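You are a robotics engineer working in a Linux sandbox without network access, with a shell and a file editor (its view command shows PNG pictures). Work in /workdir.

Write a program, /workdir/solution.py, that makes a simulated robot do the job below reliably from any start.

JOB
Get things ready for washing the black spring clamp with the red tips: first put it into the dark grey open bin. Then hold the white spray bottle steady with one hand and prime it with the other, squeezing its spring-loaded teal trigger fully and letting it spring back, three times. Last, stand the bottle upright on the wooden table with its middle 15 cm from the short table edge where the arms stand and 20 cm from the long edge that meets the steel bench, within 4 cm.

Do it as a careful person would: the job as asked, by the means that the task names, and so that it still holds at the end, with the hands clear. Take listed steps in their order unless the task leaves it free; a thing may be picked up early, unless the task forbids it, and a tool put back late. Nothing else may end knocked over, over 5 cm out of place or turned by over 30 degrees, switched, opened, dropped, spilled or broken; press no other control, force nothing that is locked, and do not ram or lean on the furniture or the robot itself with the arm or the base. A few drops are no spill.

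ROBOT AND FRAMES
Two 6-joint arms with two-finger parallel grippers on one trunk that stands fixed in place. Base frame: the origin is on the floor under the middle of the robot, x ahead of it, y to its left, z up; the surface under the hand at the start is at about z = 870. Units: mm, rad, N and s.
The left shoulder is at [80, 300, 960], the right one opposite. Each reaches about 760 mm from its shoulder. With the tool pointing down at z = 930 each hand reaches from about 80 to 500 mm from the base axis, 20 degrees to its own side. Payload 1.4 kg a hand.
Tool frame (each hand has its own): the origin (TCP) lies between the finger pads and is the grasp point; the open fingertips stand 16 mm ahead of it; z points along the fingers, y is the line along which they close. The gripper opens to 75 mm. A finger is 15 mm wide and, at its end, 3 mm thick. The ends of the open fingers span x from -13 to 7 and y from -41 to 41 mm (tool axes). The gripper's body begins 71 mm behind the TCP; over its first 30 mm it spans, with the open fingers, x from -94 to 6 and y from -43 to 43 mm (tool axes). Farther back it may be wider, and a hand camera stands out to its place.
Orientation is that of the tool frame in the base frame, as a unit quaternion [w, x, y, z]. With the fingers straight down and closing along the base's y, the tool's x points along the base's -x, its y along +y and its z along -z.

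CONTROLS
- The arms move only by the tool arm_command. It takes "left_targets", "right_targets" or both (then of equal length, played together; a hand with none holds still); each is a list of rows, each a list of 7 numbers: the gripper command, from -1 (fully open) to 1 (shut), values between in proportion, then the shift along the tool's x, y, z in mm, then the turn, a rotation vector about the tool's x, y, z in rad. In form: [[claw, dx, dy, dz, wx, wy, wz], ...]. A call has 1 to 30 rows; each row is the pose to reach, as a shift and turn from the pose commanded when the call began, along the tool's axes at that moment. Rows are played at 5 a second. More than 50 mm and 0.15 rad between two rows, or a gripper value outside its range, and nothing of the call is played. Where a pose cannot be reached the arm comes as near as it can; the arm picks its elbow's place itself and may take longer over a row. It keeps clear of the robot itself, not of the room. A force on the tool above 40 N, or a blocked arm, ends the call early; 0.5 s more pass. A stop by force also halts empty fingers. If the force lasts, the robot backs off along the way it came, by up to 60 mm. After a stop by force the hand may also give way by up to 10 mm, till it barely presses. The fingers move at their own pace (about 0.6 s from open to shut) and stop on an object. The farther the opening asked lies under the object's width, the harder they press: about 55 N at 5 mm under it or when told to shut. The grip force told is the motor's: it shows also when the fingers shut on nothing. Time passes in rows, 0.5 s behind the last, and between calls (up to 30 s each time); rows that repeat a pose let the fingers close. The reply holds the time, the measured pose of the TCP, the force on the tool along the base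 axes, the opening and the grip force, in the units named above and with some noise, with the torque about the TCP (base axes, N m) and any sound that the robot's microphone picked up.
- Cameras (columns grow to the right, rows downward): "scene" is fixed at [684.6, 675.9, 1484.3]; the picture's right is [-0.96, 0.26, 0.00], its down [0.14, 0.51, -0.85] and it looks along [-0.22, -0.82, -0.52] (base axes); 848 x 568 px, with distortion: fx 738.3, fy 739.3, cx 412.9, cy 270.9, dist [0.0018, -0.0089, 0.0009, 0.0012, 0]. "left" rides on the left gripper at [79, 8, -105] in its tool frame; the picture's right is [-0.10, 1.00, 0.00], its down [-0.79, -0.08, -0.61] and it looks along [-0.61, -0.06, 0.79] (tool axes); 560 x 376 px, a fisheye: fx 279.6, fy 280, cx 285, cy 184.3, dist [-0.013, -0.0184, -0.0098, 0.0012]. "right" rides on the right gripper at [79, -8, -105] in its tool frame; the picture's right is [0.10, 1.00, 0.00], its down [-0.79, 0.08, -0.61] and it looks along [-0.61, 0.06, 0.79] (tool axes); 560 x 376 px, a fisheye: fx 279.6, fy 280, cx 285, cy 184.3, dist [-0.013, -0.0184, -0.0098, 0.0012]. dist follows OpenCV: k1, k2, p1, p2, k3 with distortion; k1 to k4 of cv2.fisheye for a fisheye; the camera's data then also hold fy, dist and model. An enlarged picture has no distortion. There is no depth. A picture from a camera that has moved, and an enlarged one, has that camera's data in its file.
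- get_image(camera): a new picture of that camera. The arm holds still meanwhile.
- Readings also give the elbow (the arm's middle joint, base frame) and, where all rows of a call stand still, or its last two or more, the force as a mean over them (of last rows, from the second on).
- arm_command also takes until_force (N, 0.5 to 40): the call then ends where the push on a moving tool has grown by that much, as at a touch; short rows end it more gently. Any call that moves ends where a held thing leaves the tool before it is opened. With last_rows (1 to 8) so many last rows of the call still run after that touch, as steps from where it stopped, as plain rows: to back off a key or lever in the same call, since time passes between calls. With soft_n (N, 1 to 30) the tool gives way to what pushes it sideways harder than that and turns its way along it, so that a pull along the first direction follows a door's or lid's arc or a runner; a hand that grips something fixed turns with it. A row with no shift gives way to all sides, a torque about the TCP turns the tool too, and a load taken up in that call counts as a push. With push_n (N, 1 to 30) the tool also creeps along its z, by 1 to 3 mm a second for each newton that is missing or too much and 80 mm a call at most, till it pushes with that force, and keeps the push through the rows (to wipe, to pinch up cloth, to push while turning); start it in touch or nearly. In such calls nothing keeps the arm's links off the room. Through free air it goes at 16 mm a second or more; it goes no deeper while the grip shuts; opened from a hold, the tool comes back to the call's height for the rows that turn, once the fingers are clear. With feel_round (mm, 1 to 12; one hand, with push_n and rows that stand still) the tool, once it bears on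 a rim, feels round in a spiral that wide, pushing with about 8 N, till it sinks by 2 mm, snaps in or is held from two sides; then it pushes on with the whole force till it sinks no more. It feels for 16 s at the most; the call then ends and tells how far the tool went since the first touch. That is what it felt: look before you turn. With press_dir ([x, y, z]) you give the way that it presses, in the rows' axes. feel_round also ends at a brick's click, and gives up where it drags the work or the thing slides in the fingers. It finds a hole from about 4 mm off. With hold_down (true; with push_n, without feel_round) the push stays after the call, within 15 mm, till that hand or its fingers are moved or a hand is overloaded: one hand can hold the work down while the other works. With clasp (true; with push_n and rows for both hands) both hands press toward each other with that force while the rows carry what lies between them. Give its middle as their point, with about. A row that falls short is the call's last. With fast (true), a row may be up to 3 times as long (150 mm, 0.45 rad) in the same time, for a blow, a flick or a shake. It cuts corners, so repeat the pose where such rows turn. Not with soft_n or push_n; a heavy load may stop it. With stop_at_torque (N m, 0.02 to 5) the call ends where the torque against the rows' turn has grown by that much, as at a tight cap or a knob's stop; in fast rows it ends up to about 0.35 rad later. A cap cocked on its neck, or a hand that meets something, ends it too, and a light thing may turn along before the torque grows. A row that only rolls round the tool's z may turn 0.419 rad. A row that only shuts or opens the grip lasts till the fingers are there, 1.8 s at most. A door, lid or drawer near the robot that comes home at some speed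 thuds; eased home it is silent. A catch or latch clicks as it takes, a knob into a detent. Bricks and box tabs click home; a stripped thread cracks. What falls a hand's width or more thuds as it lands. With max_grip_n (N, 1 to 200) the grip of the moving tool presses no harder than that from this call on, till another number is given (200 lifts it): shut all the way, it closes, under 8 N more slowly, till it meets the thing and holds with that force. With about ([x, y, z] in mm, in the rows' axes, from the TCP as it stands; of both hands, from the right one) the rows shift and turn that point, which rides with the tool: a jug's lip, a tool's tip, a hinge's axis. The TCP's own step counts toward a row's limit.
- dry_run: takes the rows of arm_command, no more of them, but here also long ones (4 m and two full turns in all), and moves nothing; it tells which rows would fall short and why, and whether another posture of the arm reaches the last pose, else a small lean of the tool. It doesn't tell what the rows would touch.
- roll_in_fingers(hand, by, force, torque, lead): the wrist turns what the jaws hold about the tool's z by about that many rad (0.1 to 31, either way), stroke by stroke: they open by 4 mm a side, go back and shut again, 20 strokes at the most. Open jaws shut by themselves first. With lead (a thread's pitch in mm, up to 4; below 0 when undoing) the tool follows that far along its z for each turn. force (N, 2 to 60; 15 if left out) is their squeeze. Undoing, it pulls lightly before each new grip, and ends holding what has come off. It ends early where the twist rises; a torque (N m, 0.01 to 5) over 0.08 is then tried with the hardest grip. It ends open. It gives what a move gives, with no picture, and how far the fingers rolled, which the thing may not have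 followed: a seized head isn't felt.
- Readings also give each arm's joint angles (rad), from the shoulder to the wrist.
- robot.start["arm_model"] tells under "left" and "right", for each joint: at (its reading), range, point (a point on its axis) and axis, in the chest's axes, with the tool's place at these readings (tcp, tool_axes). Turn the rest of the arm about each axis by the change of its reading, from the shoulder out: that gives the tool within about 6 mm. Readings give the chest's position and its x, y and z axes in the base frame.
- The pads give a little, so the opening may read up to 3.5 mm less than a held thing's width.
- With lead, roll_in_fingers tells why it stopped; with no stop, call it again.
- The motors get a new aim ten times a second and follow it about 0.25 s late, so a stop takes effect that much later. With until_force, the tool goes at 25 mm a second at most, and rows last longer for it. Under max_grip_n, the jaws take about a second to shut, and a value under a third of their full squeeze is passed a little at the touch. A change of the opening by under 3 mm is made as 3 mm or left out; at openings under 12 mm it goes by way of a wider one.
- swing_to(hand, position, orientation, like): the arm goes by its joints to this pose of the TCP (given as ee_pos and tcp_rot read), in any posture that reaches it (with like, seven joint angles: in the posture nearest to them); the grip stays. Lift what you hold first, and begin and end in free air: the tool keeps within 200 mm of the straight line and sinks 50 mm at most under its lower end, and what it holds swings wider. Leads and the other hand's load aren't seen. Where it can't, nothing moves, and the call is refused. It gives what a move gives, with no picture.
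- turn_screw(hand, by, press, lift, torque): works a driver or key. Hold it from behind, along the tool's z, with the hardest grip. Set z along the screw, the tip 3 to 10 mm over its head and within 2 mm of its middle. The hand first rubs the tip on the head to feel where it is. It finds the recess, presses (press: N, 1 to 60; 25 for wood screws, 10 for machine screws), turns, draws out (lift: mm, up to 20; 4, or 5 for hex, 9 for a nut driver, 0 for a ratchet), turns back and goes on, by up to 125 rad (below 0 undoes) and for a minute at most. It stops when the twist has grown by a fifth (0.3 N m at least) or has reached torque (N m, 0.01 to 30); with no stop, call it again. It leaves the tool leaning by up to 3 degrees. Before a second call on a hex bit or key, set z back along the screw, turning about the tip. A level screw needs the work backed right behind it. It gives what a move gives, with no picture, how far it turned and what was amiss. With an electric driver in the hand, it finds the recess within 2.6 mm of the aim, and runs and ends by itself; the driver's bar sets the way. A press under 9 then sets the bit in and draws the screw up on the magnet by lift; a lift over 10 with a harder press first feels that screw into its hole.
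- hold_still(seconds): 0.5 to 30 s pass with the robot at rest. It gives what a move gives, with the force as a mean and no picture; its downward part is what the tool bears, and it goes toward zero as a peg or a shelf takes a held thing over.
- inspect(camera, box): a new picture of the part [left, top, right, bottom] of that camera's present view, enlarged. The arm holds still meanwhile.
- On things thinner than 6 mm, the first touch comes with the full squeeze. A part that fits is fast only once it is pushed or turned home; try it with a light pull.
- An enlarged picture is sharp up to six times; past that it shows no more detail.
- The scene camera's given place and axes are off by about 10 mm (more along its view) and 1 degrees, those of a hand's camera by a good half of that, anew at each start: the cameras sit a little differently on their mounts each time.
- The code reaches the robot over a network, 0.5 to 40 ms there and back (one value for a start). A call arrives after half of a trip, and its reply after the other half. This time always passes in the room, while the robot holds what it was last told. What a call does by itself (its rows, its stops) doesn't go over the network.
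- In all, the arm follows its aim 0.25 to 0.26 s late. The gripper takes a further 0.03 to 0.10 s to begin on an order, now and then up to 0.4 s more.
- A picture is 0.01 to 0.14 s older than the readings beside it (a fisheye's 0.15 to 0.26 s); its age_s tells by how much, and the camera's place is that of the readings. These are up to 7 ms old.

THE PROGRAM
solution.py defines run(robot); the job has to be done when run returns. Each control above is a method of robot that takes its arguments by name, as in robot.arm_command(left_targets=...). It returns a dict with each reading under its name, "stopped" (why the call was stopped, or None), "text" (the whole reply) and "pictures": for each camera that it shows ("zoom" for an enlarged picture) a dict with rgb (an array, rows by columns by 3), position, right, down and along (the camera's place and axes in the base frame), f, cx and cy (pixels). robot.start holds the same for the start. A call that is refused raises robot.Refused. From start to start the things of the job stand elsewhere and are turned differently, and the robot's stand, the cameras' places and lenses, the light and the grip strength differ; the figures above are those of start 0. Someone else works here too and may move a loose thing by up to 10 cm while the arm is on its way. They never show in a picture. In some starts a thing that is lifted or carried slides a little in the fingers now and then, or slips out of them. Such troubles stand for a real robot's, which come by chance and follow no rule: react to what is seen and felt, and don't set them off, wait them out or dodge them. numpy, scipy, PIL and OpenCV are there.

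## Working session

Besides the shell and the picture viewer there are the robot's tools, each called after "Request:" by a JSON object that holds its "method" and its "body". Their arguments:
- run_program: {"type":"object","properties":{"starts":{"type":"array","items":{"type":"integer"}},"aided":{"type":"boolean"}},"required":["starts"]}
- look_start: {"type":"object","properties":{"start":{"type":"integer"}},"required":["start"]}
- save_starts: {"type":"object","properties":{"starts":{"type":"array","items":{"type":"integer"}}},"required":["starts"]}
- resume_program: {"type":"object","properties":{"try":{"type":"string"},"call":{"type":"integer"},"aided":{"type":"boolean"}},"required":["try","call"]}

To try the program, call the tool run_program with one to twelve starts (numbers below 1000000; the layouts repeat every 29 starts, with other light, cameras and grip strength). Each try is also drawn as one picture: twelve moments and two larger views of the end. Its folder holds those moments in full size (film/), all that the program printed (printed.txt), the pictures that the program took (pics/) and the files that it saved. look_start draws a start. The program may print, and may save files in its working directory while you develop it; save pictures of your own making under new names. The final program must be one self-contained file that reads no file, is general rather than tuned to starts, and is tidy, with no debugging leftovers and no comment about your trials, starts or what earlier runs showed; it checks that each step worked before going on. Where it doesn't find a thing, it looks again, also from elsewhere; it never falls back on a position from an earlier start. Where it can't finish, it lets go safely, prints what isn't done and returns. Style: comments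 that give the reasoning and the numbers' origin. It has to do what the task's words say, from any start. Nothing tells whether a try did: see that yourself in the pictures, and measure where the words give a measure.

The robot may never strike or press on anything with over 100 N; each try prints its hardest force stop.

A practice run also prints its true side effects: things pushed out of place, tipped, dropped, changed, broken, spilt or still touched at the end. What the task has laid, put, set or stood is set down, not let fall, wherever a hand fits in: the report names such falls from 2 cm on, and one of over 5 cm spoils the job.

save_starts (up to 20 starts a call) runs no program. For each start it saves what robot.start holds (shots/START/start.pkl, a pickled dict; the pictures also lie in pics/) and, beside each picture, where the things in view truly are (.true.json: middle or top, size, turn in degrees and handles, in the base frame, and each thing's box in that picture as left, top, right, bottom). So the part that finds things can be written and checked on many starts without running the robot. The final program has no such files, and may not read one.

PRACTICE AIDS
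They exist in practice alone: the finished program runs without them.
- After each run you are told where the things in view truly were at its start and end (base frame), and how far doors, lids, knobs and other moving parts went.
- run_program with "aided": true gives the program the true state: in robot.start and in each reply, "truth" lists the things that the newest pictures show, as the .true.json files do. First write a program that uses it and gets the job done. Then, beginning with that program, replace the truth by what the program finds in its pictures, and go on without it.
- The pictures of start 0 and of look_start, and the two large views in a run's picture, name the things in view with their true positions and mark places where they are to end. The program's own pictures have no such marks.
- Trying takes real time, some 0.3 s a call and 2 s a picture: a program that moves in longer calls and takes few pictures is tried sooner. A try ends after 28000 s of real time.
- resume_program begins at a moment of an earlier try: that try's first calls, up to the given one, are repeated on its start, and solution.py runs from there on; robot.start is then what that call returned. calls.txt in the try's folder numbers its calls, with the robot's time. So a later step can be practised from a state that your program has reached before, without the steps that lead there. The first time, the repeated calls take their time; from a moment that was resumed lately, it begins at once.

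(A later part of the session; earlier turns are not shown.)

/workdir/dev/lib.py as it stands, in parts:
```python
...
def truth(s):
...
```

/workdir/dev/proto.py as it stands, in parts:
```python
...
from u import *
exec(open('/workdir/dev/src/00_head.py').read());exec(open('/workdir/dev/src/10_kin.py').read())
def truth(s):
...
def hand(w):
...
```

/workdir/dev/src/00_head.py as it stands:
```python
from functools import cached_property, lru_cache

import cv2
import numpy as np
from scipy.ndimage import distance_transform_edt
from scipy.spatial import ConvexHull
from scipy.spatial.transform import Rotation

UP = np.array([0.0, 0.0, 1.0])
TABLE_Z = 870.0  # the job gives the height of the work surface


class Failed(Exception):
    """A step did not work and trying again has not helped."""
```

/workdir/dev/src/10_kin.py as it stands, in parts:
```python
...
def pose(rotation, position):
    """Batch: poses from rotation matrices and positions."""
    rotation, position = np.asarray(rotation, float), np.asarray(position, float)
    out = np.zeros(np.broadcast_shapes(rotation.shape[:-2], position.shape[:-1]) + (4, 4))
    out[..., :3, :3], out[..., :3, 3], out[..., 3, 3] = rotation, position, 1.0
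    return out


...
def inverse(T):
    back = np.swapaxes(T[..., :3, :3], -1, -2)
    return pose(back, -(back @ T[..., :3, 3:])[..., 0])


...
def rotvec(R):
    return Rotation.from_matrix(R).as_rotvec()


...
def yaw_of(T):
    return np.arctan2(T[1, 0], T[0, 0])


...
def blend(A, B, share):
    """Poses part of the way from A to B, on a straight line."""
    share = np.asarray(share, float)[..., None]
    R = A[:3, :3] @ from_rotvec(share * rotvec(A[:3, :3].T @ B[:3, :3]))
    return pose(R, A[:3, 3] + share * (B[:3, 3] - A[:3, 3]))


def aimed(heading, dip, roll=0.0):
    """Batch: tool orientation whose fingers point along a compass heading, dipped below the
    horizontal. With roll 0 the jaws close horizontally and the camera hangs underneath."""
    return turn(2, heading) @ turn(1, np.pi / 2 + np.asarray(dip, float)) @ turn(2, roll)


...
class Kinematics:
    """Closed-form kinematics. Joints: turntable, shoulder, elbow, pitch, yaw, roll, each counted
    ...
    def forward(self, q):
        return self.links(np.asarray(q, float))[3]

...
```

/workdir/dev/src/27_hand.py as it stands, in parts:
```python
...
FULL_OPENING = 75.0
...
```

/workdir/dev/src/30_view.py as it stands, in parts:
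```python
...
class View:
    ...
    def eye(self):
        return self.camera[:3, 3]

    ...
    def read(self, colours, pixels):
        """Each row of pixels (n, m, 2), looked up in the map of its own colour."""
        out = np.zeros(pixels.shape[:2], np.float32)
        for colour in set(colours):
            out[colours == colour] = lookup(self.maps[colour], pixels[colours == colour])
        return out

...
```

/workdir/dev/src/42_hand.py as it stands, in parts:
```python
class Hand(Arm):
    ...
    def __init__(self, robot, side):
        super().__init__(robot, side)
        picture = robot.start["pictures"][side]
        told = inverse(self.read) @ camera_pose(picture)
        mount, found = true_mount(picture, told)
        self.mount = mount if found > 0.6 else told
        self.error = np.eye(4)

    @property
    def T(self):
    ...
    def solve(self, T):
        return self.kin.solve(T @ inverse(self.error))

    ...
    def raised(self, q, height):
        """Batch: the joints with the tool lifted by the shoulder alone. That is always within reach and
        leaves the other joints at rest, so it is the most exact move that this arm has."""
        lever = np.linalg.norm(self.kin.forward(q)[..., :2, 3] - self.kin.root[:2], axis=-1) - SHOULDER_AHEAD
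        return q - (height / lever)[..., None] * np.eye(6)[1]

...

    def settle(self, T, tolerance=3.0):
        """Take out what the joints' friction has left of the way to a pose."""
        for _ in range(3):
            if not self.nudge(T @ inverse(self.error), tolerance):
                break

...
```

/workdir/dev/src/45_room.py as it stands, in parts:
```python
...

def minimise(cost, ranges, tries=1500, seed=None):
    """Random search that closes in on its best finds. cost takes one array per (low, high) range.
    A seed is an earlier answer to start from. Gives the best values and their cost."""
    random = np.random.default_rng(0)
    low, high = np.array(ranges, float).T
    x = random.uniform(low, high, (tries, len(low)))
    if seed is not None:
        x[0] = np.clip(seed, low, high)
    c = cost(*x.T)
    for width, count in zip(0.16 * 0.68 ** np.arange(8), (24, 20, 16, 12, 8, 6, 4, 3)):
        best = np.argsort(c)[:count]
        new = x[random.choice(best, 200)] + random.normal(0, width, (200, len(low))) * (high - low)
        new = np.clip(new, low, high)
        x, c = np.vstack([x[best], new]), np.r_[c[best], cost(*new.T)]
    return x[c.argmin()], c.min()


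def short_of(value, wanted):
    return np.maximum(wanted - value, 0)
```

```bash
cd /workdir && cat dev/x_lift.py dev/t_plan.py dev/lib.py; cat runs/012_start3/log.txt; ls runs runs/012_start3
```

```text
def run(robot):
    r=robot.start;np.set_printoptions(suppress=True,linewidth=200);f=open('log.txt','w')
    def rd(r):
        w,x,y,z=r['right_tcp_rot'];return pose(Rotation.from_quat([x,y,z,w]).as_matrix(),r['right_ee_pos'])
    K=Kinematics(dict(r,arm_model=MODEL),'right');T0=rd(r);q0=K.solve(T0)[0];aim=q0.copy();ref=T0;claw=1
    def sag(q,F):
        J=(K.forward(q+1e-4*np.eye(6))[:,2,3]-K.forward(q)[2,3])/1e-4/1000
        return -F*J/[80,80,80,20,20,20]
    def play(tag,keys):
        nonlocal aim
        A=[];cur=aim
        for T,F,n in keys:
            q,room=K.solve(T);assert room>0,room;new=q-sag(q,F);u=np.linspace(0,1,n+1)[1:];A+=list(cur+(u*u*(3-2*u))[:,None]*(new-cur));cur=new
        st=inverse(K.forward(aim))@K.forward(np.array(A));aim=cur
        r=robot.arm_command(right_targets=np.c_[np.full(len(st),claw),st[:,:3,3],rotvec(st[:,:3,:3])].tolist())
        T=rd(r);t=[(t['centre'],t.get('tilt'),t['foot_top_z']) for t in r.get('truth') or [] if t['name']=='spray bottle'];U=keys[-1][0]
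        print(tag,(T-U)[:3,3].round(1),np.degrees(rotvec(T[:3,:3]@U[:3,:3].T)).round(1),np.degrees(K.solve(T)[0]-aim).round(1),r['right_force'],r['right_wrist_torque'],r['right_width'],t,r['stopped'],file=f,flush=True)
        if r['stopped']: aim=K.solve(rd(r))[0]
        return np.array(t[0][0])
    U=shift(-160,-60,0)@T0
    c=play('hop',[(shift(-5,0,10)@T0,9.5,7),(shift(0,0,10)@U,9.5,13),(U,0,10)])
    claw=-1;c=play('open',[(U,0,4)])
    V=pose(turn(1,np.radians(24))@T0[:3,:3],T0[:3,3]+[c[0]-668+3,c[1]+120,0]);print(K.solve(V)[1],np.degrees(K.solve(V)[0]),sag(K.solve(V)[0],9.5)*57.3,file=f)
    play('tilt',[(V,0,10),(V,0,2)]);claw=1;play('shut',[(V,0,5)])
    for F in (2,4,6,7,8,9,10,11,12,13,12,10,8,6,4): play(F,[(V,F,3),(V,F,3)])
exec(open('/workdir/dev/lib.py').read())
class Fake:
    def __init__(s,st): s.start=st
def setq(h,q): h.q=np.array(q);h.read=h.kin.forward(q)
def setup(s,cache={}):
    if not cache:
        r=Fake(start(0));cache['h']=Hand(r,'left'),Hand(r,'right');cache['P']=Planner(None,cache['h'])
    L,R=cache['h'];P=cache['P'];W=P.world=World();tr=truth(s)
    for n in THINGS: W.put(n,Body(tr[n],THINGS[n][0]),STANDING)
    for h,y in((L,300),(R,-300)): h.load=None;h.width=75;setq(h,h.solve(pose(aimed(0,1.3),[410,y,1030]))[0])
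    return L,R,P,W,tr
deg=lambda a:np.degrees(a).round().astype(int)
if __name__=='__main__':
  for s in map(int,sys.argv[2:]):
    L,R,P,W,tr=setup(s);o=f'{s:2d} '
    if 'c' in sys.argv[1]:
        t=time.time();c,T,op,ch=P.pinch(L);o+=f'pinch {c:.0f} site{ch[0]} {deg(ch[2])} reach {L.solve(T)[1]:.0f} room {P.room(T[None],op,P.obstacles(L,["clamp"]))[0]:.0f} {time.time()-t:.1f}s | '
        G=inverse(T)@W['clamp'];W.forget('clamp');L.load=(CLAMP,G)
        t=time.time();c,T,f,ch=P.release(L,op-14);o+=f'rel {c:.0f} fall {f:.0f} h {ch[2]:.0f} {deg(ch[3:])} reach {L.solve(T)[1]:.0f} room {P.room(T[None],op-14,P.obstacles(L))[0]:.0f} {time.time()-t:.1f}s | ';L.load=None
    if 'b' in sys.argv[1]:
        W.forget('clamp');t=time.time();c,T,ch=P.head_grip(R);o+=f'grip {c:.0f} {deg(ch[:2])} {ch[2]:.0f} reach {R.solve(T)[1]:.0f} {time.time()-t:.1f}s | '
        setq(R,R.solve(T)[0]);R.width=22;R.load=(BOTTLE,inverse(pose(aimed(np.pi,ch[1]),[ch[2],0,254])@shift(5,0,-5)));W.forget('bottle');goal=apply(tr['table'],np.array([150,200,0.]))
        t=time.time();c,S,dip=P.priming_spot(R,L,tr['table'],goal);o+=f'spot {c:.0f} {(S-tr["table"])[:2,3].round()} {deg(wrap(yaw_of(S)-np.pi))} dip {deg(dip)} {time.time()-t:.1f}s last {deg(wrap(yaw_of(P.last_spot(R,tr["table"],goal))-np.pi))}'
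    print(o,flush=True)
import sys,glob,time;sys.path.insert(0,'/workdir/dev')
from u import *
for _f in sorted(glob.glob('/workdir/dev/src/[0-9]*.py')): exec(compile(open(_f).read(),_f,'exec'))
def start(s): return pickle.load(open(f'/workdir/shots/{s}/start.pkl','rb'))
def truth(s):
    T={}
    for k in (s%29,s%29+29):
      for c in ['left','right','scene']:
        try: L=json.load(open(f'/workdir/shots/{k}/pics/000_{c}.true.json'))['things']
        except FileNotFoundError: continue
        for x in L: T[(x['name'],tuple(x['centre']))]=x
    out={}
    for t in T.values():
        c=t['centre'];y=np.radians(t.get('yaw',0))
        if t['name']=='spring clamp': out['clamp']=on_table(c[0],c[1],y)
        if t['name']=='parts bin': out['bin']=on_table(c[0],c[1],y)
        if t['name']=='parts tub' and c[0]<1000: out['tub']=on_table(c[0],c[1],y)
        if t['name']=='spray bottle': out['bottle']=on_table(c[0]+1.5,c[1],y+np.pi)
        if t['name']=='work table': out['table']=on_table(c[0]-1550,c[1]-540,0)
        if t['name']=='hold-down block' and c[0]<1000: out['block1' if t['yaw']<90 else 'block2']=on_table(c[0],c[1],y)
    if 'tub' not in out and 'block2' in out: out['tub']=on_table(out['block2'][0,3]+45,out['block2'][1,3]-110,np.radians(3))
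    if 'block2' not in out and 'block1' in out: out['block2']=on_table(out['block1'][0,3]+190,out['block1'][1,3]+85,np.radians(170))
    if 'tub' not in out: out['tub']=on_table(out['block2'][0,3]+45,out['block2'][1,3]-110,np.radians(3))
    return out
def overlay(W,view,scale=1,names=None):
    im=cv2.resize(view.picture['rgb'],None,fx=scale,fy=scale,interpolation=cv2.INTER_CUBIC).copy()
    for n in names or W.things():
        X,N,C=W.contour(view,n)
        if not len(X): continue
        o,h,px=view.edges(X,N,C,4);uv=view.project(X)[0]
        for p,g in zip(uv,(h>0)&(abs(o)<np.maximum(1.5*px,2))):
            cv2.circle(im,tuple(((p+.5)*scale*8-4).astype(int)),6,(0,255,0) if g else (255,0,255),-1,cv2.LINE_AA,3)
    return im
SURVEY
 look 1 scene None bo 92/283 bi 98/202 tu 98/206 bl 98/95 bl 89/99 cl 87/142  
   NEW bottle [660 -136 870|179 -0 0]
   NEW bin [551 90 870|45 -0 -0]
   NEW tub [784 241 870|3 0 0]
   NEW block1 [547 265 870|10 0 0]
   NEW block2 [738 352 870|170 0 -0]
   NEW clamp [679 260 870|80 -0 -0]
   l #2 move 84 [406 300 971|-180 15 -180] miss [ 0.8 -1.   2.3] [-0.1 -0.3  0. ] F [4. 1. 1.] w 75.0
   r #3 move 80 [406 -299 966|-179 14 -180] miss [-0.9  0.4 -1.4] [0.1 0.5 0.2] F [-1. -0. -2.] w 75.0
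   r #4 grip [0] w 0.0 gf 40.3 shift [1.8 0.3 2.8] [-0.1 -0.9 -0. ] 
   r #5 move 90 [409 -231 1027|-174 15 -180] miss [-1.1 -1.1 -2.7] [-0.1  0.5 -0.2] F [-3. -1. -3.] w 0.0
 look 2 right None bo 100/42 bi 98/237 tu 91/79 bl 79/36 bl 100/35 err [ -8.8 -10.6  -2.3] [-0.6  2.4  2.3] 
   NEW bottle [667 -124 870|179 -0 0]
   NEW bin [557 101 870|45 -0 -0]
   NEW tub [791 253 870|3 0 -0]
   NEW block1 [554 276 870|10 0 0]
   NEW block2 [744 363 870|170 -0 -0]
   NEW clamp [686 272 870|80 -0 -0]
PARK
   r #7 move 61 [411 -300 1029|-180 16 -180] miss [ 1.3 -0.1 -0.8] [-0.1 -0.3  0.3] F [1. 2. 0.] w 0.0
   l #8 move 142 [500 240 1059|171 25 180] miss [ 0.   0.3 -1. ] [ 0.2  0.3 -0.2] F [-4.  1. -2.] w 75.0
 look 3 left None bo 86/228 bi 96/374 tu 93/140 bl 99/128 bl 100/77 cl 88/155 err [-5.2  0.5  2.3] [ 3.  -1.2 -1.2] 
PICK_CLAMP
 pinch 5 [660 278 888|157 42 -176] (3, -1) [ 1. -3. 48.]
   l #10 move 160 [625 300 986|157 42 -176] miss [0.3 1.8 3.7] [ 0.1 -0.3  0.3] F [-3. -0.  1.] w 75.0
   l #11 grip [62] w 62.0 gf 0.0 shift [0.9 0.4 0.2] [ 0.2 -0.2 -0.4] 
 look 4 left clamp bo 85/233 bi 98/278 tu 90/215 bl 97/43 bl 88/136 cl 96/205 err [-4.6 -1.7 -0.7] [ 3.4 -1.5 -0.4] [688 272 870|80 -0 -0]
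 pinch 5 [659 278 888|157 41 -176] (3, -1) [ 0. -3. 49.]
   l #13 move 76 [663 280 919|155 44 -178] miss [ 0.8  1.6 -3.3] [0.4 0.2 0.2] F [3. 1. 1.] w 62.0
   l #14 grip [62] w 62.0 gf 0.1 shift [ 0.  -0.1 -0.2] [0. 0. 0.] 
 look 5 left clamp bo 69/170 bi 99/136 tu 75/189 bl? 100/23 bl 72/130 cl 96/154 err [-3.2  1.5 -1.6] [ 3.3 -1.4 -0.2] [688 272 870|80 -0 -0]
 pinch 5 [659 279 888|156 41 -176] (3, -1) [ 0. -3. 49.]
   l #16 move 9 [660 278 912|156 43 -177] miss [-1.5 -0.6 -0.8] [-0.1  0.4  0. ] F [-4.  1.  0.] w 62.0
   l #17 move 25 [657 277 887|157 40 -175] miss [-1.  -1.1  0.7] [-0.   0.2 -0.1] F [-6. -1.  0.] w 62.0
   l #18 move 4 [660 279 887|156 41 -176] miss [ 0.5  0.2 -1. ] [ 0.1 -0.   0.1] F [ 0. -0.  1.] w 62.0
   l #19 grip [ 0 15] w 45.0 gf 13.3 shift [ 2.4  1.  -0.6] [ 0.1 -0.5  0.1] 
   l #20 grip [ 0 40] w 42.8 gf 34.8 shift [-0.5  0.1  0.7] [-0.   0.3 -0. ] 
   l #21 move 54 [662 280 941|154 45 -180] miss [ -4.   -0.3 -16.3] [0.1 2.3 0.3] F [ 3.  0. -2.] w 42.6
LAY_CLAMP
 load 6 0.66 [3.9 1.2 0.3] [ 5.   0.6 -0.3] w 42.6 [694 273 926|80 -6 -3]
 release 12 fall 16 [542 75 913|-135 30 -168] [-2. -4.  2.] [ 43.  58. -20.]
   l #23 move 249 [536 76 1021|-129 32 -155] miss [-3.3  0.4 -6.6] [ 0.5  1.2 -0.2] F [ 2. -1. -1.] w 42.6
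 load 7 0.85 [-0.7  1.7 -0.2] [4.3 3.3 0.6] w 42.6 [558 96 999|143 6 10]
 look 8 left bin bo 78/138 bi 99/169 tu 72/54 bl 97/94 bl 91/57 err [-4.8 -4.4  2.3] [ 3.1 -0.8 -0.3] [559 98 870|45 0 -0]
 release 12 fall 17 [547 67 915|-139 28 -162] [ -1. -16.   2.] [ 28.  57. -31.]
   l #26 move 27 [544 68 1001|-134 31 -152] miss [-3.   0.7 -3.6] [ 0.4  0.6 -0.1] F [-1.  0.  1.] w 42.6
 load 9 0.78 [-1.4 -3.5  3.6] [-4.6 -4.4 -2.9] w 42.6 [567 80 982|133 15 12]
 look 10 left bin bo 82/294 bi 96/140 tu? 58/12 bl 82/95 bl 95/41 err [-5.4 -6.4  1.5] [ 3.2 -1.3 -0.5] [560 99 870|44 0 -0]
 release 12 fall 16 [549 70 910|-136 29 -168] [ -1. -13.   2.] [ 42.  59. -20.]
   l #29 move 11 [548 70 991|-132 31 -159] miss [-2.4  0.3 -4.4] [ 0.3  0.9 -0.1] F [-6.  4. -3.] w 42.6
   l #30 move 3 [550 69 993|-131 31 -158] miss [-0.2 -0.5 -2.7] [-0.   0.4 -0. ] F [-0.  1. -0.] w 42.6
   l #31 move 79 [550 70 914|-136 29 -168] miss [ 0.8 -0.2  0.5] [ 0.3 -0.2 -0. ] F [-6.  3. -1.] w 42.6
   l #32 move 3 [552 70 911|-136 30 -168] miss [ 2.5 -0.3  1.2] [-0.  -0.6  0.2] F [-4.  2. -0.] w 42.6
   l #33 grip [55.] w 54.6 gf 0.0 shift [-0.9  0.2 -1.1] [0.2 0.2 0. ] 
   l #34 move 105 [548 70 1015|-130 32 -155] miss [-1.2 -0.7 -5.2] [-0.   0.7 -0.1] F [ 5. -3.  1.] w 54.6
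PARK
   l #35 move 264 [411 300 1030|180 16 -180] miss [0.9 0.5 0.3] [-0.1 -0.2 -0.2] F [ 4. -1.  1.] w 54.6
TAKE_BOTTLE
 head 3 [665 -122 1121|-179 72 -180] [-0.    0.31  0.  ]
   r #36 grip [75.] w 74.5 gf 0.0 shift [ 0.1 -0.4  1.1] [ 0.1 -0.3 -0.1] 
   r #37 move 267 [570 -124 1155|179 73 178] miss [-0.1 -1.1  3.8] [ 0.6 -0.5  0.2] F [-0. -1.  0.] w 74.5
 look 11 right bottle bo 66/226 tu 88/50 err [  1.3  -7.8 -12.7] [-3.7  2.   1.5] [669 -124 870|-179 -0 0]
 head 3 [663 -124 1121|-179 71 -180] [0.   0.32 0.  ]
   r #39 move 64 [634 -125 1131|180 71 179] miss [-1.  -0.4  0.4] [ 0.3  0.  -0.1] F [-6. -2. -3.] w 74.5
 look 12 right bottle bo 73/215 tu? 95/19 err [  2.7  -4.8 -12.3] [-3.4  2.3  2. ] [668 -125 870|-180 -0 0]
 head 2 [662 -125 1121|-180 70 -180] [-0.    0.34  0.  ]
   r #41 move 29 [662 -123 1121|-179 70 180] miss [-0.1  1.6 -0.1] [0.  0.  0.2] F [-7. -2. -4.] w 74.5
   r #42 grip [ 0 10] w 24.1 gf 9.5 shift [ 0.7 -1.4 -0.1] [ 0.1  0.  -0.1] 
   r #43 grip [  0 200] w 23.9 gf 58.7 shift [0. 0. 0.] [0. 0. 0.] 
 load 13 0.91 [1.5 0.3 0.6] [ 0.  -0.5  0.5] w 23.9 [670 -125 871|-179 1 -0]
 spot 2 [534 -158 870|-169 0 0] -0.28
CARRY_BOTTLE
   r #45 move 4 [664 -124 1123|-178 68 -179] miss [  2.2   1.3 -17.5] [-0.6  1.9  0.1] F [-7. -2. -5.] w 23.9
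   r #46 move 141 [528 -159 1123|-168 67 -179] miss [ -0.1  -0.2 -16.7] [-1.   2.4  0.1] F [ 5.  3. -2.] w 23.9
   r #47 move 7 [522 -160 1122|-169 69 -180] miss [-6.6 -1.2  1.5] [-0.3  1.   0.1] F [-1. -1.  2.] w 23.9
PRIME
   l #48 grip [75.] w 74.6 gf 0.1 shift [-1.1  0.1  0. ] [0.1 0.1 0. ] 
   l #50 move 416 [496 -100 1053|-83 74 -4] miss [-2.1 -0.3 -0.6] [ 0.  -0.  -0.4] F [0. 1. 2.] w 74.6
 look 14 left bottle bo 76/155 err [-1.4 -3.5  2.7] [-1.7 -2.9  2.7] [522 -156 871|-171 -1 1]
   l #52 move 17 [504 -122 1060|-86 74 -5] miss [-1.5  0.4 -1.5] [ 0.4  0.3 -0. ] F [-5.  2.  1.] w 74.6
 look 15 left bottle bo 70/150 err [-1.5 -4.9  3.1] [-2.2 -2.5  3.4] [522 -156 871|-173 -1 1]
   l #54 move 27 [509 -148 1069|-89 74 -6] miss [-1.5  0.2  0. ] [ 0.3  0.4 -0.3] F [-4.  2.  0.] w 74.6
   l #55 grip [0 5] w 60.8 gf 6.7 shift [ 1.9 -0.2 -2.1] [0.1 0.4 0.4] 
   l #56 grip [75.] w 74.8 gf 0.0 shift [-0.9 -0.6 -0.1] [-0.1 -0.1 -0. ] 
   TEXT heard: click
   l #57 grip [ 0 15] w 53.0 gf 9.7 shift [ 4.   1.1 -0.6] [ 0.  -0.6  0.8] 
   l #58 grip [75.] w 75.0 gf 0.1 shift [-5.3 -2.9  0.1] [ 0.   0.2 -1.1] 
   TEXT heard: click
   l #59 grip [ 0 45] w 49.1 gf 41.2 shift [ 6.4  2.  -0.4] [-0.1  0.2  1.6] 
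   l #60 grip [75.] w 75.0 gf 0.0 shift [-6.2 -2.7  0.1] [ 0.   0.2 -1.5] 
   l #61 move 63 [503 -91 1050|-88 74 -6] miss [ 0.6  0.5 -1.8] [0.3 0.4 0.1] F [ 4. -3. -1.] w 75.0
PARK
   l #63 move 403 [409 302 1032|180 15 179] miss [-0.5  2.5  1.9] [ 0.5  0.2 -0.1] F [-1.  2.  0.] w 75.0
CARRY_BOTTLE
   r #64 move 2 [521 -158 1123|-168 66 -179] miss [ -0.2   1.9 -18.5] [-0.7  2.3  0.2] F [-3. -2. -7.] w 23.9
   r #65 move 74 [581 -201 1123|178 67 177] miss [ -5.2   9.9 -17.3] [1.2 3.2 1.8] F [-6.  0. -4.] w 23.9
   r #66 move 5 [578 -205 1121|178 69 176] miss [-8.6  6.6  1.4] [1.3 1.1 1.6] F [-1.  1.  1.] w 23.9
LET_GO_OF_BOTTLE
   r #67 grip [75.] w 74.9 gf 0.2 shift [ 5.  -8.5  6.3] [-0.9 -1.8 -1.7] 
   r #68 move 104 [487 -212 1166|177 71 177] miss [-2.1  1.2  4.6] [ 0.5 -0.5  0.1] F [3. 0. 3.] w 74.9
PARK
   r #69 move 178 [410 -300 1029|-180 15 180] miss [-0.1  0.2 -1.5] [0.1 0.4 0.5] F [-3.  0. -1.] w 74.9
 look 16 scene bottle bi 99/307 tu 99/205 bl 97/95 bl 91/109 bo 82/269  [576 -196 871|180 -0 0]
cpu 20
runs:
003_start0
004_start0
005_start12
005_start29
005_start4
005_start9
006_start4
007_start4
007_start7
008_start10
008_start25
008_start9
009_start10
009_start9
010_start10
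010_start3
011_start58
011_start60
011_start62
011_start67
011_start68
011_start72
011_start78
011_start84
012_start3
013_start3
014_start3
015_start3
016_start3
017_start3

runs/012_start3:
calls.txt
film
film.png
log.txt
ov01.jpg
ov02.jpg
ov03.jpg
ov04.jpg
ov05.jpg
ov06.jpg
ov07.jpg
ov08.jpg
ov09.jpg
ov10.jpg
ov11.jpg
ov12.jpg
ov13.jpg
ov14.jpg
ov15.jpg
ov16.jpg
pics
printed.txt
solution.py
```

View /workdir/start0/pics/000_scene.png

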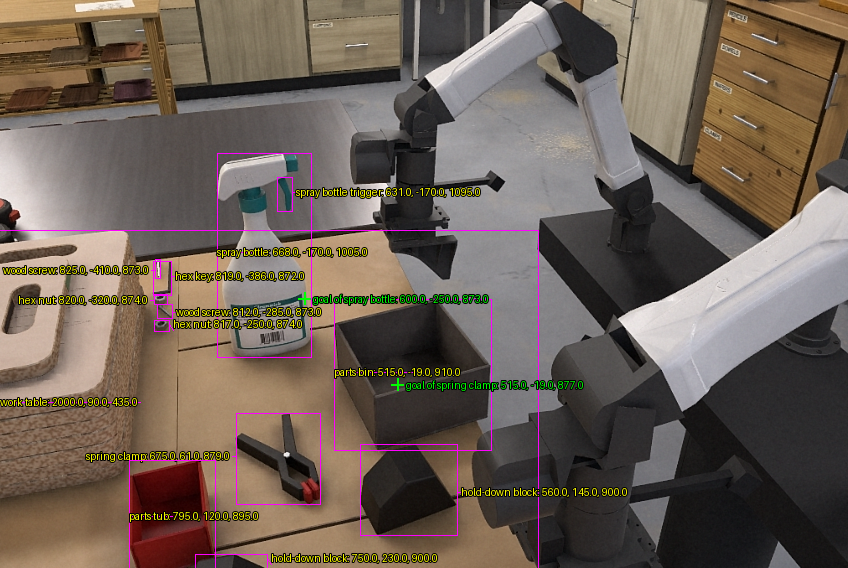

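```bash
cd /workdir && grep -n -A14 "look 10" runs/013_start3/log.txt | cut -c1-220; cat runs/013_start3/printed.txt | head -30; cat runs/017_start3/log.txt | cut -c1-230 | head -8; python3 - <<'E'
exec(open('dev/lib.py').read())
for s in range(29):
    t=truth(s);print(s,' '.join('%s(%d,%d,%d)'%(k[:2]+k[-1],*t[k][:2,3],np.degrees(yaw_of(t[k]))) for k in ('table','bin','clamp','block1','tub')))
E
```

```text
102: look 10 left bin bo 88/392 bi 76/251 tu 90/140 bl 98/54 bl 99/88 err [-6.4 -4.4  1.3] [ 3.2 -1.8 -0.1] [557 98 870|45 0 -0]
103- release 0 fall 48 [533 89 936|179 40 180] [0. 0. 0.] [0. 0. 0.]
104-     truth spring clamp [[565.0, 95.0, 1015.0], 99.0, 8]
105-     truth spray bottle [[668.0, -120.0, 1005.0], 0.0, 0]
106-   l #28 move 10 [530 92 1018|-177 49 -174] miss [-0.2  1.1 -1.4] [0.2 0.  0.3] F [-5.  3. -2.] w 42.9
107-     truth spring clamp [[576.0, 93.0, 947.0], 99.0, 13]
108-     truth spray bottle [[668.0, -120.0, 1005.0], 0.0, 0]
109-   l #29 move 70 [540 89 950|-180 42 -179] miss [ 7.2 -2.  16.4] [-1.  -2.4  0.2] F [-3.  2.  2.] w 42.5
110-     truth spring clamp [[577.0, 93.0, 943.0], 98.0, 18]
111-     truth spray bottle [[668.0, -120.0, 1005.0], 0.0, 0]
112-   l #30 move 6 [540 89 944|-180 41 -179] miss [ 6.6 -0.7  8.1] [-0.6 -2.   0.4] F [-4.  1.  3.] w 42.4
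113-     truth spring clamp [[572.0, 94.0, 933.0], 97.0, 24]
114-     truth spray bottle [[668.0, -120.0, 1005.0], 0.0, 0]
115-   l #31 move 12 [535 90 933|179 40 180] miss [ 1.9  0.7 -2.8] [0.5 0.1 0.1] F [-2.  0.  2.] w 42.2
116-     truth spring clamp [[564.0, 95.0, 927.0], 96.0, 22]
EXC ^^^^^^^^^^
  File "solution.py", line 780, in send
    raise Failed(reply["stopped"])
<run_path>.Failed: stopped in row 9 (right hand): the arm was blocked; the commanded pose is now the measured one

hop [-2.2 -2.6 -1.3] [-0.1  0.6  0.1] [-0.4 -0.4  0.2  0.8 -0.5 -0. ] [1.3, -0.2, 4.3] [-0.05, 0.36, 0.02] 23.9 [([505.0, -183.0, 1005.0], 0, [870.0, 1140.0])] None
open [-1.9 -2.5 -1.4] [-0.2  0.3  0.1] [-0.3 -0.4  0.5  0.3 -0.4 -0.3] [-0.7, 0.0, 1.6] [0.0, 0.11, 0.0] 75.0 [([504.0, -182.0, 1005.0], 0, [870.0, 1140.0])] None
49.804116792151774 [18.56870824 13.64116947 64.52411917 55.26413972 13.67666513 16.49681832] [-0.          2.95300454  2.52926409  3.92528687 -0.50872372 -0.06036084]
tilt [ 0.4 -1.8  1. ] [-0.3 -0.5  0.3] [-0.2 -0.5  0.7 -0.7 -0.1 -0.7] [-2.9, -0.7, -3.5] [-0.01, -0.02, 0.03] 75.0 [([504.0, -182.0, 1005.0], 0, [870.0, 1140.0])] None
shut [ 0.  -1.7  0.6] [-0.1 -0.3  0.2] [-0.2 -0.5  0.7 -0.6 -0.2 -0.4] [-3.8, -1.1, 0.7] [-0.07, -0.06, -0.02] 23.9 [([504.0, -184.0, 1005.0], 0, [870.0, 1140.0])] None
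2 [ 0.8 -2.1  1.2] [-0.  -0.2  0.3] [-0.4  0.5  0.6  0.6 -0.6 -0.6] [-4.7, -0.7, -3.0] [-0.03, -0.32, -0.04] 23.9 [([504.0, -184.0, 1005.0], 0, [870.0, 1140.0])] None
4 [ 0.8 -2.   1.9] [-0.1 -0.3  0.2] [-0.3  1.1  1.   1.5 -0.4 -0.5] [0.4, 0.4, -1.3] [-0.07, -0.21, 0.01] 23.9 [([504.0, -184.0, 1005.0], 0, [870.0, 1140.0])] None
6 [ 0.5 -2.   2.7] [ 0.  -0.4  0.2] [-0.3  1.7  1.4  2.4 -0.7 -0.5] [5.1, 3.1, 0.7] [-0.07, -0.04, -0.04] 23.9 [([504.0, -184.0, 1005.0], 0, [870.0, 1140.0])] None
0 tae(450,-450,0) bin(515,-19,97) clp(675,61,20) bl1(560,145,10) tub(795,120,3)
1 tae(450,-400,0) bin(625,18,-92) clp(691,160,80) bl1(560,165,10) tub(795,140,3)
2 tae(450,-400,0) bin(655,3,5) clp(739,220,80) bl1(608,225,10) tub(843,200,3)
3 tae(450,-400,0) bin(563,101,-136) clp(691,270,80) bl1(560,275,10) tub(795,250,3)
4 tae(450,-350,0) bin(674,130,3) clp(741,270,80) bl1(610,275,10) tub(845,250,3)
5 tae(450,-450,0) bin(609,-32,153) clp(697,165,166) bl1(560,200,10) tub(795,175,3)
6 tae(450,-400,0) bin(705,44,99) clp(749,220,80) bl1(618,225,10) tub(853,200,3)
7 tae(450,-400,0) bin(699,10,-2) clp(747,220,80) bl1(616,225,10) tub(851,200,3)
8 tae(450,-400,0) bin(533,10,-82) clp(720,220,80) bl1(589,225,10) tub(824,200,3)
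9 tae(500,-400,0) bin(575,37,-129) clp(741,264,80) bl1(610,269,10) tub(845,244,3)
10 tae(450,-350,0) bin(525,12,92) clp(684,140,7) bl1(569,236,10) tub(795,206,3)
11 tae(450,-350,0) bin(677,106,35) clp(764,270,80) bl1(633,275,10) tub(868,250,3)
12 tae(450,-400,0) bin(522,24,-101) clp(691,178,80) bl1(560,183,10) tub(795,158,3)
13 tae(450,-400,0) bin(610,14,86) clp(691,257,80) bl1(560,262,10) tub(795,237,3)
14 tae(550,-300,0) bin(613,85,-170) clp(806,223,-3) bl1(660,288,10) tub(895,263,3)
15 tae(450,-450,0) bin(687,12,140) clp(691,208,80) bl1(560,213,10) tub(795,188,3)
16 tae(450,-450,0) bin(632,-7,2) clp(691,131,80) bl1(560,136,10) tub(795,111,3)
17 tae(450,-400,0) bin(571,108,176) clp(691,268,80) bl1(560,273,10) tub(795,248,3)
18 tae(450,-400,0) bin(649,40,160) clp(691,267,80) bl1(560,272,10) tub(795,247,3)
19 tae(450,-400,0) bin(697,69,-9) clp(751,220,80) bl1(620,225,10) tub(855,200,3)
20 tae(500,-450,0) bin(599,-39,4) clp(741,130,80) bl1(610,135,10) tub(845,110,3)
21 tae(450,-450,0) bin(674,30,97) clp(739,170,80) bl1(608,175,10) tub(843,150,3)
22 tae(450,-450,0) bin(674,2,36) clp(691,206,80) bl1(560,211,10) tub(795,186,3)
23 tae(450,-450,0) bin(602,-12,-58) clp(737,170,80) bl1(606,175,10) tub(841,150,3)
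24 tae(450,-350,0) bin(536,154,16) clp(692,261,170) bl1(560,320,10) tub(795,295,3)
25 tae(450,-400,0) bin(723,48,52) clp(691,274,80) bl1(560,279,10) tub(795,254,3)
26 tae(450,-400,0) bin(691,73,52) clp(694,340,-126) bl1(645,225,10) tub(880,200,3)
27 tae(450,-400,0) bin(531,28,99) clp(691,264,80) bl1(560,269,10) tub(795,244,3)
28 tae(450,-450,0) bin(572,26,-172) clp(725,170,80) bl1(594,175,10) tub(829,150,3)
```

```bash
cd /workdir && cp -r dev/src dev/src_v1 && python3 - <<'E'
import re
p='dev/src/00_head.py';s=open(p).read()
s=s.replace("from functools import","from collections import namedtuple\nfrom functools import")
s=s.replace('"""A step did not work and trying again has not helped."""','"""A step has not worked."""')
open(p,'w').write(s)

p='dev/src/10_kin.py';s=open(p).read()
s=s.replace('''def aimed(heading''','''def ease(share):
    """From 0 to 1, starting and stopping gently."""
    share = np.clip(share, 0, 1)
    return share ** 2 * (3 - 2 * share)


def aimed(heading''')
open(p,'w').write(s)

p='dev/src/45_room.py';s=open(p).read()
a=s.index('def minimise');b=s.index('def short_of')
s=s[:a]+'''def minimise(cost, ranges, tries=1500, earlier=None):
    """Random search that closes in on its best finds. cost takes one array per (low, high) range. It stays near
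    an earlier answer unless another is clearly better. Gives the best values and their cost."""
    random = np.random.default_rng(0)
    low, high = np.array(ranges, float).T

    def total(x):
        return cost(*x.T) + (0 if earlier is None else 15 * np.linalg.norm((x - earlier) / (high - low), axis=1))

    x = random.uniform(low, high, (tries, len(low)))
    if earlier is not None:
        x[0] = earlier
    c = total(x)
    for width, count in zip(0.16 * 0.68 ** np.arange(8), (24, 20, 16, 12, 8, 6, 4, 3)):
        best = np.argsort(c)[:count]
        new = x[random.choice(best, 200)] + random.normal(0, width, (200, len(low))) * (high - low)
        new = np.clip(new, low, high)
        x, c = np.vstack([x[best], new]), np.r_[c[best], total(new)]
    return x[c.argmin()], cost(*x[[c.argmin()]].T)[0]


'''+s[b:]
open(p,'w').write(s)
E
cat > dev/src/40_arm.py <<'E'


# ---------------------------------------------------------------- moving an arm
# From the readings: friction stops a joint this far short of its command, the arm's own weight leaves the
# shoulder a little low, and a load bends each joint like a spring of this stiffness (N mm per rad).
JOINT_LAG = np.radians([0.25, 0.75, 0.35, 0.4, 0.35, 0.35])
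JOINT_SAG = np.radians([0.0, 0.15, 0.0, 0.0, 0.0, 0.0])
STIFFNESS = 1000 * np.array([80.0, 80.0, 85.0, 14.0, 12.0, 20.0])
MOST_ROWS = 30


class Arm:
    """One arm, in terms of its own readings. Rows are relative to the commanded pose, which no reply
    tells, so that is tracked here, as joint angles (aim)."""

    def __init__(self, robot, side):
        self.robot, self.side, self.kin = robot, side, Kinematics(robot.start, side)
        self.claw = -1.0
        self.weight = 0.0  # N, of what hangs in the jaws
        self.note(robot.start)
        self.aim = self.q.copy()

    def note(self, reply):
        w, x, y, z = reply[self.side + "_tcp_rot"]
        self.read = pose(Rotation.from_quat([x, y, z, w]).as_matrix(), reply[self.side + "_ee_pos"])
        self.q = self.kin.solve(self.read)[0]  # steadier than the joints' own readings
        self.width = reply[self.side + "_width"]

    def send(self, aims, **options):
        """Play joint commands, one per row. Gives the last reply."""
        for first in range(0, len(aims), MOST_ROWS):
            part = aims[first:first + MOST_ROWS]
            steps = inverse(self.kin.forward(self.aim)) @ self.kin.forward(part)
            rows = np.c_[np.full(len(part), self.claw), steps[:, :3, 3], rotvec(steps[:, :3, :3])]
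            try:
                reply = self.robot.arm_command(**{self.side + "_targets": rows.tolist()}, **options)
            except self.robot.Refused as refusal:
                raise Failed(f"a move was refused: {refusal}")
            self.note(reply)
            if reply["stopped"]:
                self.aim = self.q.copy()  # after a stop the robot takes its command back to where the tool is
                raise Failed(reply["stopped"])
            self.aim = part[-1].copy()
        return reply

    def sag(self, q, weight):
        """Batch: how far the joints give under a weight at the fingers."""
        heights = self.kin.forward(q[..., None, :] + 1e-3 * np.eye(7, 6))[..., 2, 3]
        levers = (heights[..., :6] - heights[..., 6:]) / 1e-3
        return JOINT_SAG - np.asarray(weight)[..., None] * levers / STIFFNESS

    def aims_for(self, wanted, weight):
        """The commands that take the joints from where they are through the wanted angles, leading each by
        its lag and its sag."""
        wanted = np.vstack([self.q, wanted])
        aims = wanted - self.sag(wanted, weight)
        leads = [np.clip(self.aim - aims[0], -JOINT_LAG, JOINT_LAG)]
        for change in np.diff(wanted, axis=0):
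            leads.append(np.clip(leads[-1] + 8 * change, -JOINT_LAG, JOINT_LAG))
        aims += leads
        # What else lies between command and joint fades out on the way. A joint that has no way to go
        # keeps its command, and so stays where it is.
        fading = 1 - np.linspace(0, 1, len(wanted))[:, None] * (np.ptp(wanted, axis=0) > 1e-4)
        return (aims + (self.aim - aims[0]) * fading)[1:]

    def follow(self, path, pace):
        """Go along a dense joint path at up to pace mm a row, easing in and out."""
        path = np.vstack([self.q, path])
        poses = self.kin.forward(path)
        moves = inverse(poses[:-1]) @ poses[1:]
        # 300 mm a radian keeps the turn per row under the limit of 0.15 rad at any pace used here.
        lengths = np.maximum(np.linalg.norm(moves[:, :3, 3], axis=1), 300 * np.linalg.norm(rotvec(moves[:, :3, :3]), axis=1))
        along = np.r_[0, np.cumsum(lengths + 1e-6)]
        time = np.linspace(0, 1, int(1.4 * along[-1] / pace) + 4)[1:]
        at = along[-1] * (0.2 * time + 0.8 * ease(time))
        aims = self.aims_for(np.column_stack([np.interp(at, along, joint) for joint in path.T]), self.weight)
        self.send(np.vstack([aims, aims[-1], aims[-1]]))

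    def nudge(self, target, tolerance):
        """One correction toward a pose close by, with as few joints as will do, since each joint
        that moves adds its own stick-slip. False if none is needed."""
        def miss(q):
            moves = inverse(target) @ self.kin.forward(q)
            # 100 mm a radian: about what a turn does to the ends of the hand.
            return np.concatenate([moves[..., :3, 3], 100 * rotvec(moves[..., :3, :3])], -1)

        error = miss(self.q)
        if np.linalg.norm(error) < tolerance:
            return False
        J = (miss(self.q + 1e-3 * np.eye(6)) - error).T / 1e-3
        best = None
        for joints in np.indices([2] * 6).reshape(6, -1).T:
            A = J * joints
            step = -np.linalg.solve(A.T @ A + 15 ** 2 * np.eye(6), A.T @ error)
            # Stick-slip leaves a joint about 0.15 degrees from where it was sent.
            cost = np.sum((error + A @ step) ** 2) + np.sum((A * np.radians(0.15)) ** 2)
            if best is None or cost < best[0]:
                best = cost, step
        step = best[1]
        if not np.any(abs(step) > 1e-4):
            return False
        self.follow([self.q + step], pace=8)
        return True

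    def grip(self, opening, force=None):
        """Set the opening (mm); with a force (N), the jaws stop on what they meet and hold with it."""
        self.claw = 1 - 2 * opening / FULL_OPENING
        # Under a force limit the jaws take about a second.
        return self.send(np.tile(self.aim, (7 if force else 3, 1)), max_grip_n=force or 200)
E
python3 - <<'E'
p='/workdir/dev/src/42_hand.py';s=open(p).read()
s=s.replace('''        self.error = np.eye(4)
''','''        self.error = np.eye(4)
        self.load = None  # the shape that it carries through the air, and that shape's pose in the tool frame
''',1)
s=s.replace('''    def settle(''','''    def hop(self, T, weight, height):
        """Lift a heavy thing by so many mm, carry it straight to the pose and set it down. The command has
        to run some 8 cm above the hand for that, and a call that ends so is taken for a blocked arm. So it
        is all one call: 7 rows to take the weight, 14 on the way, 8 to give the weight back, 1 at rest."""
        rows = np.arange(MOST_ROWS + 1)
        borne = ease(rows / 7) - ease((rows - 21) / 8)
        way = self.joints(blend(self.T, T, ease((rows - 7) / 14)))
        self.send(self.aims_for(self.raised(way, height * borne)[1:], weight * borne))

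    def settle(''')
open(p,'w').write(s)
E
```

```text
(no output)
```

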